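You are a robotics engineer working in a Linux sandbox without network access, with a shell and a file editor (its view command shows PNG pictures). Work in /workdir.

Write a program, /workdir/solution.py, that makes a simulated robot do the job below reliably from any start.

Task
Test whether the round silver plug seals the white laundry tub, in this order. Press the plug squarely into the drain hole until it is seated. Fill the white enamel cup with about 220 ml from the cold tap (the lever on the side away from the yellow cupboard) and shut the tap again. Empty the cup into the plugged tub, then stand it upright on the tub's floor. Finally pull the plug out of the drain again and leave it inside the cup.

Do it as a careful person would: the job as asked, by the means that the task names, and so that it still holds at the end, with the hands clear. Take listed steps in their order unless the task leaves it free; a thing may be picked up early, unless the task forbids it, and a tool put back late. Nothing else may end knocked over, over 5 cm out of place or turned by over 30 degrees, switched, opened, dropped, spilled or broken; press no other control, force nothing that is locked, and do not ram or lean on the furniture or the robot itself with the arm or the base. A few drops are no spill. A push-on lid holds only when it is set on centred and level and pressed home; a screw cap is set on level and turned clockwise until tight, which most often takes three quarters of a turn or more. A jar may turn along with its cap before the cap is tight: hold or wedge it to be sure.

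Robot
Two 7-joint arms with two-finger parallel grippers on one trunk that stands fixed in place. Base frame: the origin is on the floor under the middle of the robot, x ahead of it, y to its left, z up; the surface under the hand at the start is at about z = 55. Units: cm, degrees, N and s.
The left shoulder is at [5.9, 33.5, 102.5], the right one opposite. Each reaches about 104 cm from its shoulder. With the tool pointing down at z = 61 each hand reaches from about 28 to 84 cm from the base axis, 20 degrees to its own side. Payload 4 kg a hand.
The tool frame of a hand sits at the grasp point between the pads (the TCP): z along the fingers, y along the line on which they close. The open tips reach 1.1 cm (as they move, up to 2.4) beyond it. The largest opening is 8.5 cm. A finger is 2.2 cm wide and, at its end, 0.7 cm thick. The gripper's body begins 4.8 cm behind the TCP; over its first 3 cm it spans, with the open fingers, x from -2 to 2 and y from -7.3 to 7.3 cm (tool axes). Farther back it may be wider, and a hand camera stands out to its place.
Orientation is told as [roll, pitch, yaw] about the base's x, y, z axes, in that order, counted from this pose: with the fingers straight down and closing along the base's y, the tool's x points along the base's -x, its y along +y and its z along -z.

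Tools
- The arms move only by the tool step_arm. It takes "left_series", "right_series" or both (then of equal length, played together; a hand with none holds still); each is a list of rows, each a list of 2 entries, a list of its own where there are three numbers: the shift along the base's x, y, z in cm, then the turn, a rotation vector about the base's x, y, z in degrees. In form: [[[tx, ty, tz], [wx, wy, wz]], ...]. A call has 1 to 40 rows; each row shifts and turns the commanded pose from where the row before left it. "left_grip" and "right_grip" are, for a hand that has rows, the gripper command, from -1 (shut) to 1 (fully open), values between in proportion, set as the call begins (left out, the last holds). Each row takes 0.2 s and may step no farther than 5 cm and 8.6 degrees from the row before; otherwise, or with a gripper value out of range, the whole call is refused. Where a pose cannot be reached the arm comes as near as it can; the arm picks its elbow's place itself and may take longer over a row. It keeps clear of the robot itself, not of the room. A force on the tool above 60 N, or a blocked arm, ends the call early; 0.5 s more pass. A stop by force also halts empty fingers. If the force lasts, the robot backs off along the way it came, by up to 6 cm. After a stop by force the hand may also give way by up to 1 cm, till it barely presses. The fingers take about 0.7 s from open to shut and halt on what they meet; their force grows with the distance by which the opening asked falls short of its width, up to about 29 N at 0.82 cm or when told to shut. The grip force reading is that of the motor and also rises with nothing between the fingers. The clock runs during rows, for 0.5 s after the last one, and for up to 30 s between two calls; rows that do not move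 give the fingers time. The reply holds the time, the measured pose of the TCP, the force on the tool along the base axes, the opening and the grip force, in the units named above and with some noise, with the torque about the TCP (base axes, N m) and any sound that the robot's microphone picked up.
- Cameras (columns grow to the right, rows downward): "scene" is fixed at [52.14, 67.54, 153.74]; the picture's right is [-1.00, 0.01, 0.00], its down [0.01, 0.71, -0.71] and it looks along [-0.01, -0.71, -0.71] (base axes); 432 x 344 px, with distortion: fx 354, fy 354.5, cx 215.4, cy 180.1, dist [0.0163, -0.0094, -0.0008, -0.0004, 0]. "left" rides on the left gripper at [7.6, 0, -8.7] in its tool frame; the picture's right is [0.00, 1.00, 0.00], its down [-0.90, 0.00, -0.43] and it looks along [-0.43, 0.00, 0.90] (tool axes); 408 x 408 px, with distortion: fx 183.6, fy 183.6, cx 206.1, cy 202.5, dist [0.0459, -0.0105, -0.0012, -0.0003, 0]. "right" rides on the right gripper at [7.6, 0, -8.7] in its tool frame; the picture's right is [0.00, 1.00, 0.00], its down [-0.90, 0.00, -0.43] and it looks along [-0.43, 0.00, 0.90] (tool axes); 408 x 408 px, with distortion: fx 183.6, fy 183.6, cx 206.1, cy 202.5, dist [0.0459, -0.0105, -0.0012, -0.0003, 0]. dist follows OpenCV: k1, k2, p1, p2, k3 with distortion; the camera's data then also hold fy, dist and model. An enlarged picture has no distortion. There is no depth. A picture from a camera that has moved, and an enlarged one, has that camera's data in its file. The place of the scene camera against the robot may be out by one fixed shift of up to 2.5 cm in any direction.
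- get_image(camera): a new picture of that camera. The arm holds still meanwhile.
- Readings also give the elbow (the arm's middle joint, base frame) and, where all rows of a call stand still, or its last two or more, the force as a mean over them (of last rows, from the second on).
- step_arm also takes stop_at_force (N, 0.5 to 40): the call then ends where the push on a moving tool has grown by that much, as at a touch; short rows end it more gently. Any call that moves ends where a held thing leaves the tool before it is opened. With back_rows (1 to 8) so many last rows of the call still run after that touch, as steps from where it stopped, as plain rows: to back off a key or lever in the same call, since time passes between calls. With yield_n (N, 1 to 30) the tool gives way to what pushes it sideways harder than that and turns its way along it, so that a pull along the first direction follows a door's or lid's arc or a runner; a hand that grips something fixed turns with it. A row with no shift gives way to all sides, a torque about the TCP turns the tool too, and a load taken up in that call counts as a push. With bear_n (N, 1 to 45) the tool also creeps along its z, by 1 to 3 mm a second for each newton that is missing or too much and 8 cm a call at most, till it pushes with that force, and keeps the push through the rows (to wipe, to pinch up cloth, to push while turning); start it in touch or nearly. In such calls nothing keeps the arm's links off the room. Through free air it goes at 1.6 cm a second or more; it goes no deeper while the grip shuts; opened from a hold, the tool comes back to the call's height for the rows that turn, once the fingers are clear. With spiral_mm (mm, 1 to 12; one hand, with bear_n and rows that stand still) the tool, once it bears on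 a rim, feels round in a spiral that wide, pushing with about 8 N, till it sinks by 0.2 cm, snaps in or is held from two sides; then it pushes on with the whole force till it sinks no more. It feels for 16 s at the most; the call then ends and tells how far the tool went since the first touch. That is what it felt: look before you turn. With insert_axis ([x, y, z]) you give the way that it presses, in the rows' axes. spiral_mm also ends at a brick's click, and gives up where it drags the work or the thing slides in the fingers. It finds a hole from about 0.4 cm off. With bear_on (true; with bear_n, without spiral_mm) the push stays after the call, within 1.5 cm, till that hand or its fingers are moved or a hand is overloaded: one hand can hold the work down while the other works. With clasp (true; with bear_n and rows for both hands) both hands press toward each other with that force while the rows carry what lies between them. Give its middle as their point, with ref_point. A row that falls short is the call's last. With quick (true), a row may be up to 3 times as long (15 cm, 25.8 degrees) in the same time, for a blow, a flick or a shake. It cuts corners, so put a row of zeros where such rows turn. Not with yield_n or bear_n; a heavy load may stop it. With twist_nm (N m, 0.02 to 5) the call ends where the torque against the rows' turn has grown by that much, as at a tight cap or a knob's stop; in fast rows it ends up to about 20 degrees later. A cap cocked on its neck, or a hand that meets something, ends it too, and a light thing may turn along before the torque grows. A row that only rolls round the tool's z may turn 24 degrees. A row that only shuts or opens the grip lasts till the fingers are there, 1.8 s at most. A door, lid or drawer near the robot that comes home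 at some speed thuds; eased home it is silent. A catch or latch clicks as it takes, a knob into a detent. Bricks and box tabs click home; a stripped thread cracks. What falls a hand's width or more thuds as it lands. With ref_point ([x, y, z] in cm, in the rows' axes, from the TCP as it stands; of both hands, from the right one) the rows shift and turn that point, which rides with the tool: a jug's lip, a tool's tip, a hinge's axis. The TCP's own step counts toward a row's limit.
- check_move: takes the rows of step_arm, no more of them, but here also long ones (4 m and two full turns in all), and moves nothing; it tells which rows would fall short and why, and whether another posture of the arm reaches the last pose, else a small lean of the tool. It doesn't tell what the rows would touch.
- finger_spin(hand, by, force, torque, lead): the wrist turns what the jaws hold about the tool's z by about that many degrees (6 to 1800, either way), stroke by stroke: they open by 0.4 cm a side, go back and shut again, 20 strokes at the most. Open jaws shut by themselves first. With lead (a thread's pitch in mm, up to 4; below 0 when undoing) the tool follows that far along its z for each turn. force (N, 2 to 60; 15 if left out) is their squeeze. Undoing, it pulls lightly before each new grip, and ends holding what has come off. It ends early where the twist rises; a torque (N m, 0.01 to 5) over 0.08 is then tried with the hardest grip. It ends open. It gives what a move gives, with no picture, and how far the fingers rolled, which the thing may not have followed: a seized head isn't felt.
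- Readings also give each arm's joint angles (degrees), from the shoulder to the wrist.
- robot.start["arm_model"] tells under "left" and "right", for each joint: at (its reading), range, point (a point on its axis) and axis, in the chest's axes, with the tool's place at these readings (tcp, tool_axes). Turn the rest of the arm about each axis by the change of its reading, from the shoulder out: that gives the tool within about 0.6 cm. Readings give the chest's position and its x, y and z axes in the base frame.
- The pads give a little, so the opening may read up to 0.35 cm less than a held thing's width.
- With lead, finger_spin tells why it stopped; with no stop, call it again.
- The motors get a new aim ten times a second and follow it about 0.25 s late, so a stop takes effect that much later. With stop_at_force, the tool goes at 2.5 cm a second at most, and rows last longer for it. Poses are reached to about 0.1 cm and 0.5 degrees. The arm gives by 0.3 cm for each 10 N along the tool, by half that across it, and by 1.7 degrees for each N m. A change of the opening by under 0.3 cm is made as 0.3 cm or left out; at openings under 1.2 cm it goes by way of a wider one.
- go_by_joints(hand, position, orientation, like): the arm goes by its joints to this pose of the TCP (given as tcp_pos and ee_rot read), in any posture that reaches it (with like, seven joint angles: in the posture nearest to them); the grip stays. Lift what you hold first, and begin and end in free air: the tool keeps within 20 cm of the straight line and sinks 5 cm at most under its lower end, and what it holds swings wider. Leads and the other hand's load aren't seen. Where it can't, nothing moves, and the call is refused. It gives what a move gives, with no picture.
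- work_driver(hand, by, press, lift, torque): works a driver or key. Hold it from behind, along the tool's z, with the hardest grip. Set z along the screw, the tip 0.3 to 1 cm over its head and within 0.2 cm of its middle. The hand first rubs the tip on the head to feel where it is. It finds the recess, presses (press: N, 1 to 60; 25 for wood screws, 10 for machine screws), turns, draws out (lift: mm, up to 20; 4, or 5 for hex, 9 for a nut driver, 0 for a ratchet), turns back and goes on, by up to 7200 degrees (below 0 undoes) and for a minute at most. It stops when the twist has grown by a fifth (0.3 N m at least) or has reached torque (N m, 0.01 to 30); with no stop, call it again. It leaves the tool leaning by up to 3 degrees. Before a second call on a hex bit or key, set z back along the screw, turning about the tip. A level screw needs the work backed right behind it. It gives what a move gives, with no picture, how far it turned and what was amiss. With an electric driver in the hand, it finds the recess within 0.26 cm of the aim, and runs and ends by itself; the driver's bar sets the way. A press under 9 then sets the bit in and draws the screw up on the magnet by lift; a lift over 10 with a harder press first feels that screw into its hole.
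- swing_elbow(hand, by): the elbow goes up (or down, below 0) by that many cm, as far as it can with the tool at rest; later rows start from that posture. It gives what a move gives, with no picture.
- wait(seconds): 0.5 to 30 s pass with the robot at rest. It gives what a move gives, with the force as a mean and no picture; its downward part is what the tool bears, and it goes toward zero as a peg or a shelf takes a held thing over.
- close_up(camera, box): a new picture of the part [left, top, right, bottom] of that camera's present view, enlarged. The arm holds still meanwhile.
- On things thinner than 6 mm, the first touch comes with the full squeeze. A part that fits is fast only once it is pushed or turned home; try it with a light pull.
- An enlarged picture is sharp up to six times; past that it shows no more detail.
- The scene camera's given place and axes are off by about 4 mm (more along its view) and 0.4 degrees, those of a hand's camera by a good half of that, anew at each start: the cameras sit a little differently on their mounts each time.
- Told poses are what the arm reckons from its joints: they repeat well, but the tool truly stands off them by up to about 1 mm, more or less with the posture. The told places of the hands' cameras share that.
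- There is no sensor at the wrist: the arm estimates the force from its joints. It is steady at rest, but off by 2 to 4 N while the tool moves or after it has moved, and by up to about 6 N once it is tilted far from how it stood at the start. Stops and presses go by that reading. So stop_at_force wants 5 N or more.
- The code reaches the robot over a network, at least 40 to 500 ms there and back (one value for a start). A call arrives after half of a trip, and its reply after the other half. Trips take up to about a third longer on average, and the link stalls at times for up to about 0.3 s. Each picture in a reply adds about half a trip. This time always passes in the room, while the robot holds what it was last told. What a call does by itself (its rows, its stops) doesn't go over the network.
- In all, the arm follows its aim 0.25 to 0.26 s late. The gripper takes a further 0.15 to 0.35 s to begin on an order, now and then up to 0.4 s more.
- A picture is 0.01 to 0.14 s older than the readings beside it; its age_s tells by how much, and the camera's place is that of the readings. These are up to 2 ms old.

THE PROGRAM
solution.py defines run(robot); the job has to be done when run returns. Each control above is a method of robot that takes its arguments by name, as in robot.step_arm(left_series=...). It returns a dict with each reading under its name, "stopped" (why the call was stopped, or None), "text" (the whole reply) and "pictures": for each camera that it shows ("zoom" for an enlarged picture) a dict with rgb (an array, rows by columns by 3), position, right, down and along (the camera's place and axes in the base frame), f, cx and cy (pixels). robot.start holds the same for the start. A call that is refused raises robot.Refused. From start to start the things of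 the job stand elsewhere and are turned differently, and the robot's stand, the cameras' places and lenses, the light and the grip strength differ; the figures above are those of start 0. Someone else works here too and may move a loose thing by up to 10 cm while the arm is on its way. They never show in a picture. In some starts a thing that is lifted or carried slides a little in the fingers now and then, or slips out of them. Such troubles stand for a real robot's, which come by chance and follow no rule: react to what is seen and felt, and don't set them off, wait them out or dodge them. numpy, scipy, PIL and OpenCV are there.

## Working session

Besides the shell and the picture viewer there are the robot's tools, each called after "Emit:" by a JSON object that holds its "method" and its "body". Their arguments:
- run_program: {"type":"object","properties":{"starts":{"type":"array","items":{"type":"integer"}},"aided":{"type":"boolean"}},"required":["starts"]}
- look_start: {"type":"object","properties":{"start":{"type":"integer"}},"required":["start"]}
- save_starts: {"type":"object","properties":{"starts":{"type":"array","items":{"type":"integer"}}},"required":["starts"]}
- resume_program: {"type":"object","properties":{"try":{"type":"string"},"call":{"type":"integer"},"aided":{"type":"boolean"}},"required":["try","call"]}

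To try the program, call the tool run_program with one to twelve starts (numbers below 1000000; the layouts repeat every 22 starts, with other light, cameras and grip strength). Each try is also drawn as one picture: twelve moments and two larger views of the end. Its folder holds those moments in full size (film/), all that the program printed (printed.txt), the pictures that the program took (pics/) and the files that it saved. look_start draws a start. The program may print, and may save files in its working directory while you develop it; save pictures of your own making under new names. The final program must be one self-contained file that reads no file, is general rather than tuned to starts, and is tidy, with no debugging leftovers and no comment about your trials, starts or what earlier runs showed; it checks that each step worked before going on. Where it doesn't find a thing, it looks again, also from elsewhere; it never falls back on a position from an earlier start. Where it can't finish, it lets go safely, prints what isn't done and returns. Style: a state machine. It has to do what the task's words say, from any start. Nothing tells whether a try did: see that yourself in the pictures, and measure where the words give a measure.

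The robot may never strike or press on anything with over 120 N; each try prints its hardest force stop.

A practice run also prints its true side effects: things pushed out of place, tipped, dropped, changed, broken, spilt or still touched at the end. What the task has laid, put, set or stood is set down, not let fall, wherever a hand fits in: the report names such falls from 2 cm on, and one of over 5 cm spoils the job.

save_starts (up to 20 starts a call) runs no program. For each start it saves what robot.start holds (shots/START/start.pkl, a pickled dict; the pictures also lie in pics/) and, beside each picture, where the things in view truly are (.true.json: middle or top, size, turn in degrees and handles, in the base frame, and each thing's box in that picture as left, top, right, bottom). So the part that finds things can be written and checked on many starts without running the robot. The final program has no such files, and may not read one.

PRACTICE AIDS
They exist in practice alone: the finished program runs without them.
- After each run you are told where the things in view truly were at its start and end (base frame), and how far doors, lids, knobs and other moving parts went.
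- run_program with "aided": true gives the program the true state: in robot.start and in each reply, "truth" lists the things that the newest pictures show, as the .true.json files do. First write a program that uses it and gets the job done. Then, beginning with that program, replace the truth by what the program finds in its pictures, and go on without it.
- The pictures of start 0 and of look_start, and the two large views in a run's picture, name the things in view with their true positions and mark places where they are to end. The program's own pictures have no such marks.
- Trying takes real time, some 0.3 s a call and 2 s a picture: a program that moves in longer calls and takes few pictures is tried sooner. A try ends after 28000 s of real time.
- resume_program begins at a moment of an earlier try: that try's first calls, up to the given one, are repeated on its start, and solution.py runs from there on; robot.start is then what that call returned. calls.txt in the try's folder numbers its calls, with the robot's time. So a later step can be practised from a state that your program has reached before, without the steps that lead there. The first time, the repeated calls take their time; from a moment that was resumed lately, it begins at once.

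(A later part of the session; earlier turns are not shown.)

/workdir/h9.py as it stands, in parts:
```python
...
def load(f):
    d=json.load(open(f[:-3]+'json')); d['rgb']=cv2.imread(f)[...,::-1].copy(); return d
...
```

Emit:
{"method": "run_program", "body": {"starts": [341,342,343,344,345,346,347,348,349,354,357]}}

```text
start 341: the program ran to its end; ended at 528 s after 228 calls; force stops 0; side effects: none; picture: runs/063_start341/film.png
truly, at the start (base frame, cm): plug middle [65.9, 27.6, 87.3], turned 175.0 degrees; laundry tub plug hole top [64.6, -6.2, 55.0], turned -45.0 degrees; mixing cup middle [53.4, -21.5, 59.0], turned -47.0 degrees; laundry tub middle [66.8, -3.9, 43.0], turned -45.0 degrees; laundry tub inside top [62.4, -8.3, 55.0], turned -45.0 degrees; tap spout middle [78.3, 7.6, 113.0], turned to 0.0 degrees (shut 0.0, open 60.0)
truly, at the end (base frame, cm): plug middle [55.2, 4.5, 56.7], turned 151.0 degrees; laundry tub plug hole top [64.6, -6.2, 55.0], turned -45.0 degrees; mixing cup middle [56.3, 5.8, 59.0], turned 54.0 degrees; laundry tub middle [66.8, -3.9, 43.0], turned -45.0 degrees; laundry tub inside top [62.4, -8.3, 55.0], turned -45.0 degrees
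truly, parts that move: tap spout turns from 0 (shut) to 60 (open) degrees: 0 at the start, 0 to 0 on the way, 0 at the end; hot tap turns from 0 (shut) to 85 (open) degrees: 0 at the start, 0 to 0 on the way, 0 at the end; cold tap turns from 0 (shut) to 85 (open) degrees: -0 at the start, -0 to 6.8 on the way, 0.1 at the end
The cup holds about 221 ml.
Setback in empty_cup: the cup has slid toward the finger tips.
Done: the plug lies in the cup, which stands upright in the tub.

start 342: the program ran to its end; ended at 422 s after 179 calls; force stops 0; side effects: none; picture: runs/063_start342/film.png
truly, at the start (base frame, cm): plug middle [77.4, 21.8, 87.3], turned 128.0 degrees; laundry tub plug hole top [64.6, -6.2, 55.0], turned -45.0 degrees; mixing cup middle [51.9, -19.2, 59.0], turned 22.0 degrees; laundry tub middle [66.8, -3.9, 43.0], turned -45.0 degrees; laundry tub inside top [62.4, -8.3, 55.0], turned -45.0 degrees
truly, at the end (base frame, cm): plug middle [52.6, -2.1, 56.7], turned 143.0 degrees; laundry tub plug hole top [64.6, -6.2, 55.0], turned -45.0 degrees; mixing cup middle [51.7, -3.1, 59.0], turned -138.0 degrees; laundry tub middle [66.8, -3.9, 43.0], turned -45.0 degrees; laundry tub inside top [62.4, -8.3, 55.0], turned -45.0 degrees
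truly, parts that move: tap spout turns from 0 (shut) to 60 (open) degrees: 0 at the start, 0 to 0 on the way, -0 at the end; cold tap turns from 0 (shut) to 85 (open) degrees: -0 at the start, -0 to 8.3 on the way, 0.1 at the end; hot tap turns from 0 (shut) to 85 (open) degrees: 0 at the start, 0 to 0 on the way, 0 at the end
The cup holds about 223 ml.
Done: the plug lies in the cup, which stands upright in the tub.

start 343: the program ran to its end; ended at 484 s after 196 calls; force stops 0; side effects: none; picture: runs/063_start343/film.png
truly, at the start (base frame, cm): plug middle [87.1, 6.9, 87.3], turned 130.0 degrees; laundry tub plug hole top [61.3, 0.0, 55.0], turned -90.0 degrees; mixing cup middle [63.2, -10.0, 59.0], turned -77.0 degrees; laundry tub middle [64.4, 0.0, 43.0], turned -90.0 degrees; laundry tub inside top [58.3, 0.0, 55.0], turned -90.0 degrees; tap spout middle [80.7, 0.0, 113.0], turned to 0.0 degrees (shut 0.0, open 60.0)
truly, at the end (base frame, cm): plug middle [50.9, -7.1, 56.7], turned 113.0 degrees; laundry tub plug hole top [61.3, 0.0, 55.0], turned -90.0 degrees; mixing cup middle [49.6, -6.6, 59.0], turned 163.0 degrees; laundry tub middle [64.4, 0.0, 43.0], turned -90.0 degrees; laundry tub inside top [58.3, 0.0, 55.0], turned -90.0 degrees
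truly, parts that move: tap spout turns from 0 (shut) to 60 (open) degrees: 0 at the start, 0 to 0 on the way, 0 at the end; cold tap turns from 0 (shut) to 85 (open) degrees: -0 at the start, -0 to 7.6 on the way, 0 at the end; hot tap turns from 0 (shut) to 85 (open) degrees: 0 at the start, 0 to 0 on the way, 0 at the end
Setback in place_plug: the fingers missed the cup.
The cup holds about 218 ml.
Setback in empty_cup: the left hand did not get through: stopped in row 9 (left hand): the held thing left the tool; the commanded pose is now the measured one.
Done: the plug lies in the cup, which stands upright in the tub.

start 344: the program ran to its end; ended at 475 s after 187 calls; force stops 0; side effects: none; picture: runs/063_start344/film.png
truly, at the start (base frame, cm): plug middle [69.5, 30.5, 87.3], turned -50.0 degrees; laundry tub plug hole top [64.6, -6.2, 55.0], turned -45.0 degrees; mixing cup middle [57.7, -13.3, 59.0], turned -47.0 degrees; laundry tub middle [66.8, -3.9, 43.0], turned -45.0 degrees; laundry tub inside top [62.4, -8.3, 55.0], turned -45.0 degrees
truly, at the end (base frame, cm): plug middle [54.5, 1.6, 56.7], turned -24.0 degrees; laundry tub plug hole top [64.6, -6.2, 55.0], turned -45.0 degrees; mixing cup middle [55.0, 3.1, 59.0], turned 73.0 degrees; laundry tub middle [66.8, -3.9, 43.0], turned -45.0 degrees; laundry tub inside top [62.4, -8.3, 55.0], turned -45.0 degrees
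truly, parts that move: tap spout turns from 0 (shut) to 60 (open) degrees: 0 at the start, 0 to 0 on the way, -0 at the end; hot tap turns from 0 (shut) to 85 (open) degrees: 0 at the start, 0 to 0 on the way, 0 at the end; cold tap turns from 0 (shut) to 85 (open) degrees: -0 at the start, -0 to 8.5 on the way, 0 at the end
Setback in place_plug: the fingers missed the plug.
The cup holds about 218 ml.
Done: the plug lies in the cup, which stands upright in the tub.

start 345: the program ran to its end; ended at 419 s after 177 calls; force stops 0; side effects: none; picture: runs/063_start345/film.png
truly, at the start (base frame, cm): plug middle [72.5, 23.4, 87.3], turned -53.0 degrees; laundry tub plug hole top [64.6, -6.2, 55.0], turned -45.0 degrees; mixing cup middle [70.6, -26.9, 59.0], turned -62.0 degrees; laundry tub middle [66.8, -3.9, 43.0], turned -45.0 degrees; laundry tub inside top [62.4, -8.3, 55.0], turned -45.0 degrees
truly, at the end (base frame, cm): plug middle [65.1, -21.3, 56.7], turned -46.0 degrees; laundry tub plug hole top [64.6, -6.2, 55.0], turned -45.0 degrees; mixing cup middle [65.6, -22.8, 59.0], turned -74.0 degrees; laundry tub middle [66.8, -3.9, 43.0], turned -45.0 degrees; laundry tub inside top [62.4, -8.3, 55.0], turned -45.0 degrees
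truly, parts that move: tap spout turns from 0 (shut) to 60 (open) degrees: 0 at the start, 0 to 0 on the way, 0 at the end; hot tap turns from 0 (shut) to 85 (open) degrees: 0 at the start, 0 to 0 on the way, 0 at the end; cold tap turns from 0 (shut) to 85 (open) degrees: -0 at the start, -0 to 7.3 on the way, 0.1 at the end
The cup holds about 218 ml.
Done: the plug lies in the cup, which stands upright in the tub.

start 346: the program ran to its end; ended at 484 s after 196 calls; force stops 0; side effects: none; picture: runs/063_start346/film.png
truly, at the start (base frame, cm): plug middle [77.0, 14.4, 87.3], turned -135.0 degrees; laundry tub plug hole top [64.6, -6.2, 55.0], turned -45.0 degrees; mixing cup middle [69.4, -26.7, 59.0], turned 82.0 degrees; laundry tub middle [66.8, -3.9, 43.0], turned -45.0 degrees; laundry tub inside top [62.4, -8.3, 55.0], turned -45.0 degrees
truly, at the end (base frame, cm): plug middle [49.2, -2.5, 56.7], turned -136.0 degrees; laundry tub plug hole top [64.6, -6.2, 55.0], turned -45.0 degrees; mixing cup middle [47.9, -2.7, 59.0], turned -169.0 degrees; laundry tub middle [66.8, -3.9, 43.0], turned -45.0 degrees; laundry tub inside top [62.4, -8.3, 55.0], turned -45.0 degrees
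truly, parts that move: hot tap turns from 0 (shut) to 85 (open) degrees: 0 at the start, 0 to 0 on the way, 0 at the end; tap spout turns from 0 (shut) to 60 (open) degrees: 0 at the start, 0 to 0 on the way, 0 at the end; cold tap turns from 0 (shut) to 85 (open) degrees: -0 at the start, -0 to 7.2 on the way, 0 at the end
The cup holds about 221 ml.
Done: the plug lies in the cup, which stands upright in the tub.

start 347: the program ran to its end; ended at 509 s after 205 calls; force stops 0; side effects: none; picture: runs/063_start347/film.png
truly, at the start (base frame, cm): plug middle [72.1, 20.4, 87.3], turned 103.0 degrees; laundry tub plug hole top [64.6, -6.2, 55.0], turned -45.0 degrees; mixing cup middle [81.1, -9.3, 59.0], turned 56.0 degrees; laundry tub middle [66.8, -3.9, 43.0], turned -45.0 degrees; laundry tub inside top [62.4, -8.3, 55.0], turned -45.0 degrees
truly, at the end (base frame, cm): plug middle [56.0, 1.0, 56.7], turned 83.0 degrees; laundry tub plug hole top [64.6, -6.2, 55.0], turned -45.0 degrees; mixing cup middle [54.9, 1.9, 59.0], turned 135.0 degrees; laundry tub middle [66.8, -3.9, 43.0], turned -45.0 degrees; laundry tub inside top [62.4, -8.3, 55.0], turned -45.0 degrees
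truly, parts that move: tap spout turns from 0 (shut) to 60 (open) degrees: 0 at the start, 0 to 0 on the way, 0 at the end; cold tap turns from 0 (shut) to 85 (open) degrees: -0 at the start, -0 to 8.2 on the way, 0.1 at the end; hot tap turns from 0 (shut) to 85 (open) degrees: 0 at the start, 0 to 0 on the way, 0 at the end
Setback in place_plug: the fingers missed the plug.
The cup holds about 223 ml.
Done: the plug lies in the cup, which stands upright in the tub.

start 348: the program ran to its end; ended at 603 s after 249 calls; force stops 0; side effects: none; picture: runs/063_start348/film.png
truly, at the start (base frame, cm): plug middle [85.7, 11.9, 87.3], turned -111.0 degrees; laundry tub plug hole top [61.3, 0.0, 55.0], turned -90.0 degrees; mixing cup middle [45.4, 4.7, 59.0], turned -121.0 degrees; laundry tub middle [64.4, 0.0, 43.0], turned -90.0 degrees; laundry tub inside top [58.3, 0.0, 55.0], turned -90.0 degrees
truly, at the end (base frame, cm): plug middle [62.9, -12.0, 56.7], turned -43.0 degrees; laundry tub plug hole top [61.3, 0.0, 55.0], turned -90.0 degrees; mixing cup middle [62.8, -13.7, 59.0], turned -96.0 degrees; laundry tub middle [64.4, 0.0, 43.0], turned -90.0 degrees; laundry tub inside top [58.3, 0.0, 55.0], turned -90.0 degrees
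truly, parts that move: tap spout turns from 0 (shut) to 60 (open) degrees: 0 at the start, 0 to 0 on the way, 0 at the end; cold tap turns from 0 (shut) to 85 (open) degrees: -0 at the start, -0 to 7.5 on the way, 0 at the end; hot tap turns from 0 (shut) to 85 (open) degrees: 0 at the start, 0 to 0 on the way, 0 at the end
The cup holds about 218 ml.
Setback in empty_cup: the left hand did not get through: stopped in row 6 (left hand): the held thing left the tool; the commanded pose is now the measured one.
Setback in stow_plug: the right hand did not get through: stopped in row 6 (right hand): the held thing left the tool; the commanded pose is now the measured one.
Setback in stow_plug: the fingers missed the plug.
Done: the plug lies in the cup, which stands upright in the tub.

start 349: the program ran to its end; ended at 447 s after 183 calls; force stops 0; side effects: none; picture: runs/063_start349/film.png
truly, at the start (base frame, cm): plug middle [72.7, 23.1, 87.3], turned -40.0 degrees; laundry tub plug hole top [64.6, -6.2, 55.0], turned -45.0 degrees; mixing cup middle [65.2, -22.6, 59.0], turned -22.0 degrees; laundry tub middle [66.8, -3.9, 43.0], turned -45.0 degrees; laundry tub inside top [62.4, -8.3, 55.0], turned -45.0 degrees
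truly, at the end (base frame, cm): plug middle [57.9, -20.2, 56.7], turned -23.0 degrees; laundry tub plug hole top [64.6, -6.2, 55.0], turned -45.0 degrees; mixing cup middle [57.5, -21.7, 59.0], turned -101.0 degrees; laundry tub middle [66.8, -3.9, 43.0], turned -45.0 degrees; laundry tub inside top [62.4, -8.3, 55.0], turned -45.0 degrees
truly, parts that move: hot tap turns from 0 (shut) to 85 (open) degrees: 0 at the start, 0 to 0 on the way, 0 at the end; tap spout turns from 0 (shut) to 60 (open) degrees: 0 at the start, 0 to 0 on the way, 0 at the end; cold tap turns from 0 (shut) to 85 (open) degrees: -0 at the start, -0 to 7 on the way, 0.1 at the end
The cup holds about 221 ml.
Done: the plug lies in the cup, which stands upright in the tub.

start 354: the program ran to its end; ended at 521 s after 192 calls; force stops 0; side effects: none; picture: runs/063_start354/film.png
truly, at the start (base frame, cm): plug middle [70.1, 35.1, 87.3], turned -165.0 degrees; laundry tub plug hole top [64.6, 0.9, 55.0], turned -45.0 degrees; mixing cup middle [63.5, 9.5, 59.0], turned 30.0 degrees; laundry tub middle [66.8, 3.1, 43.0], turned -45.0 degrees; laundry tub inside top [62.4, -1.2, 55.0], turned -45.0 degrees
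truly, at the end (base frame, cm): plug middle [59.6, 12.7, 56.7], turned -157.0 degrees; laundry tub plug hole top [64.6, 0.9, 55.0], turned -45.0 degrees; mixing cup middle [61.1, 12.1, 59.0], turned -18.0 degrees; laundry tub middle [66.8, 3.1, 43.0], turned -45.0 degrees; laundry tub inside top [62.4, -1.2, 55.0], turned -45.0 degrees
truly, parts that move: tap spout turns from 0 (shut) to 60 (open) degrees: 0 at the start, 0 to 0 on the way, 0 at the end; hot tap turns from 0 (shut) to 85 (open) degrees: 0 at the start, 0 to 0 on the way, 0 at the end; cold tap turns from 0 (shut) to 85 (open) degrees: -0 at the start, -0 to 7.7 on the way, 0.1 at the end
The cup holds about 225 ml.
Done: the plug lies in the cup, which stands upright in the tub.

start 357: the program ran to its end; ended at 471 s after 169 calls; force stops 0; side effects: none; picture: runs/063_start357/film.png
truly, at the start (base frame, cm): plug middle [80.4, 16.3, 87.3], turned 75.0 degrees; laundry tub plug hole top [51.3, 0.0, 55.0], turned -90.0 degrees; mixing cup middle [33.3, -17.9, 59.0], turned 81.0 degrees; laundry tub middle [54.4, 0.0, 43.0], turned -90.0 degrees; laundry tub inside top [48.3, 0.0, 55.0], turned -90.0 degrees; tap spout middle [70.7, 0.0, 113.0], turned to 0.0 degrees (shut 0.0, open 60.0)
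truly, at the end (base frame, cm): plug middle [56.0, -13.6, 56.7], turned 96.0 degrees; laundry tub plug hole top [51.3, 0.0, 55.0], turned -90.0 degrees; mixing cup middle [56.9, -12.5, 59.0], turned 50.0 degrees; laundry tub middle [54.4, 0.0, 43.0], turned -90.0 degrees; laundry tub inside top [48.3, 0.0, 55.0], turned -90.0 degrees
truly, parts that move: tap spout turns from 0 (shut) to 60 (open) degrees: 0 at the start, 0 to 0 on the way, 0 at the end; cold tap turns from 0 (shut) to 85 (open) degrees: -0 at the start, -0 to 7.4 on the way, 0.1 at the end; hot tap turns from 0 (shut) to 85 (open) degrees: 0 at the start, 0 to 0 on the way, 0 at the end
The cup holds about 221 ml.
Done: the plug lies in the cup, which stands upright in the tub.
```

```bash
cd /workdir && python3 - <<'EOF'
import glob,json,cv2,numpy as np
def tile(f,tag):
    im=cv2.resize(cv2.imread(f),(200,200),interpolation=cv2.INTER_AREA); cv2.putText(im,tag+' '+f[-12:-9],(3,14),0,.5,(0,0,255),1); return im
def parts(s):
    fs=sorted(glob.glob(f'runs/063_start{s}/pics/*_zoom.png'))
    pos=np.array([json.load(open(f[:-4]+'.json'))['position'] for f in fs])
    same=np.r_[False,np.linalg.norm(np.diff(pos,axis=0),axis=1)<0.15]
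    r=np.zeros(len(fs),int)
    for i in range(1,len(fs)): r[i]=(r[i-1]+1)*same[i]
    return fs,r.argmax()
rows=[]
for s in (341,343,348):
    fs,i=parts(s); t=[tile(f,str(s)) for f in fs[i:]]
    while len(t)%8: t.append(t[0]*0)
    rows+=[np.hstack(t[k:k+8]) for k in range(0,len(t),8)]
cv2.imwrite('v/a3.png',np.vstack(rows))
rows=[]
for s in (342,344,345,346,347,349,354,357):
    fs,i=parts(s); rows.append(np.hstack([tile(fs[j],str(s)) for j in (i-3,i,i+1,-5,-4,-3,-2,-1)]))
cv2.imwrite('v/a1.png',np.vstack(rows))
EOF
cmp solution.py solution_v13.py && echo same; grep -n "^import\|^from" solution.py; grep -n -i "start [0-9]\|trial\|debug\|TODO" solution.py
```

```text
same
7:from collections import Counter, deque
8:from contextlib import suppress
10:import cv2
11:import numpy as np
12:from scipy import ndimage
13:from scipy.sparse.csgraph import dijkstra
14:from scipy.spatial.transform import Rotation
```

View /workdir/v/a3.png

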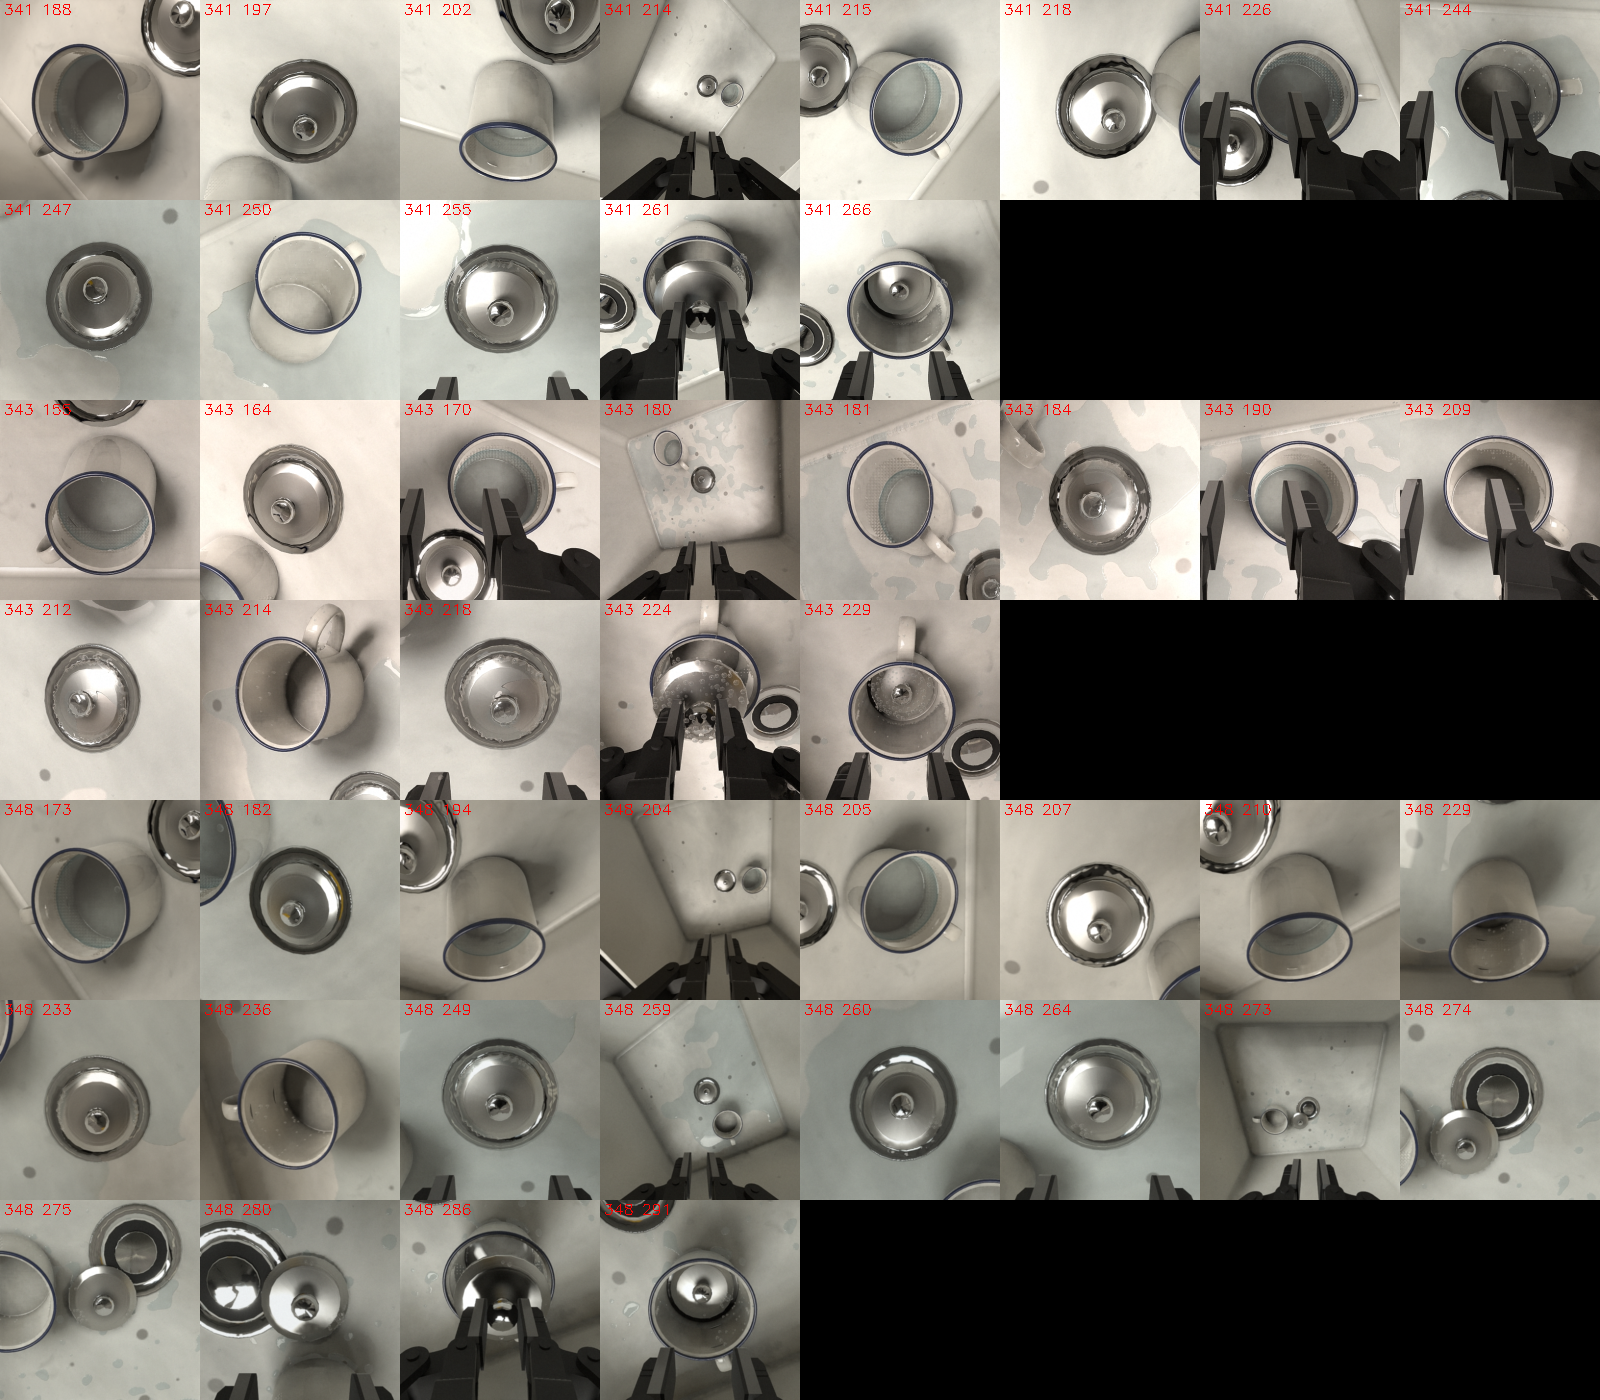

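View /workdir/v/a1.png

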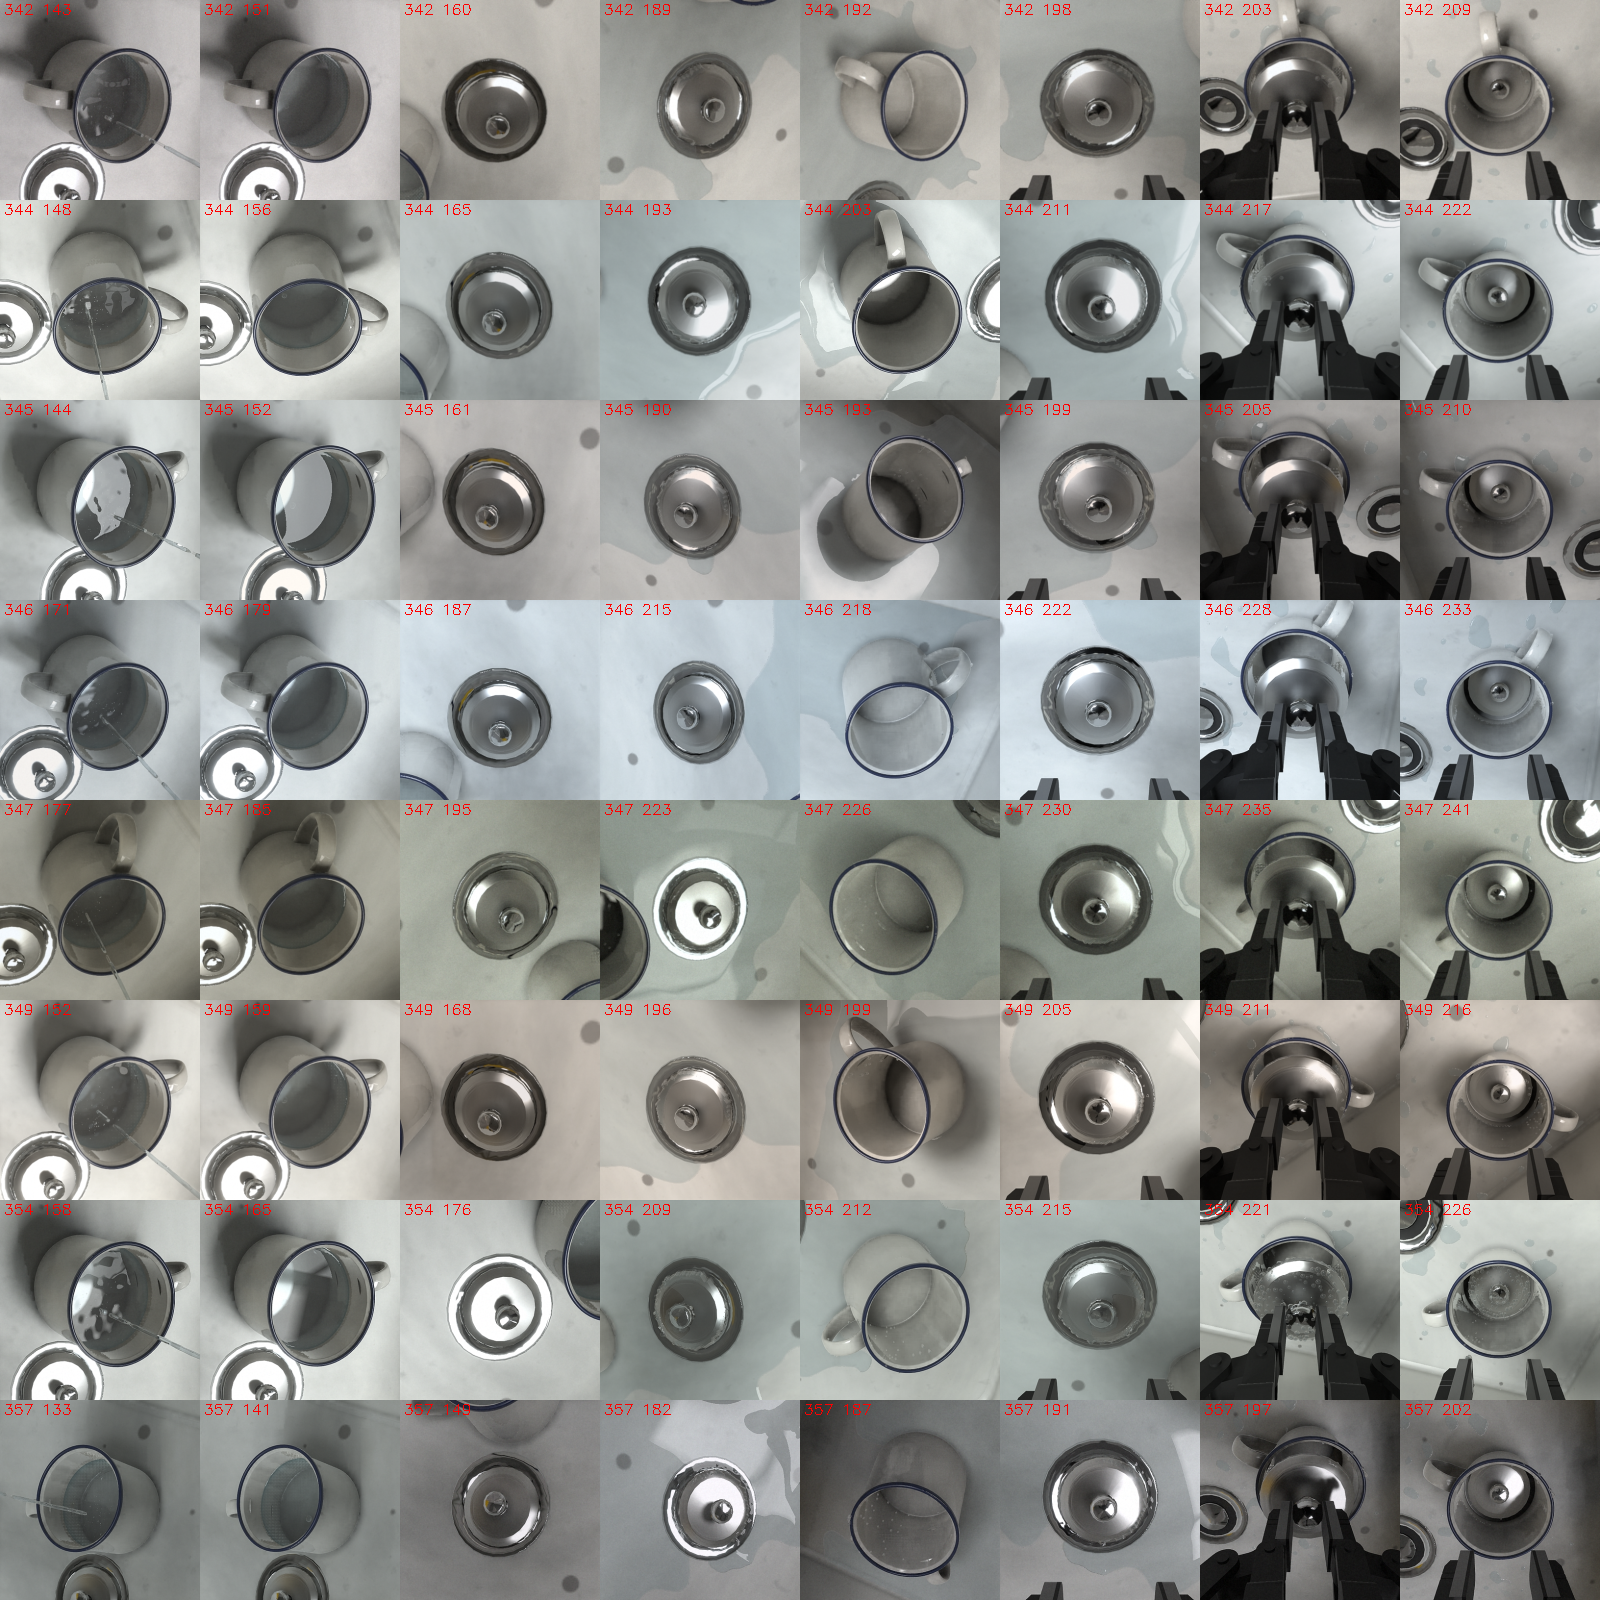

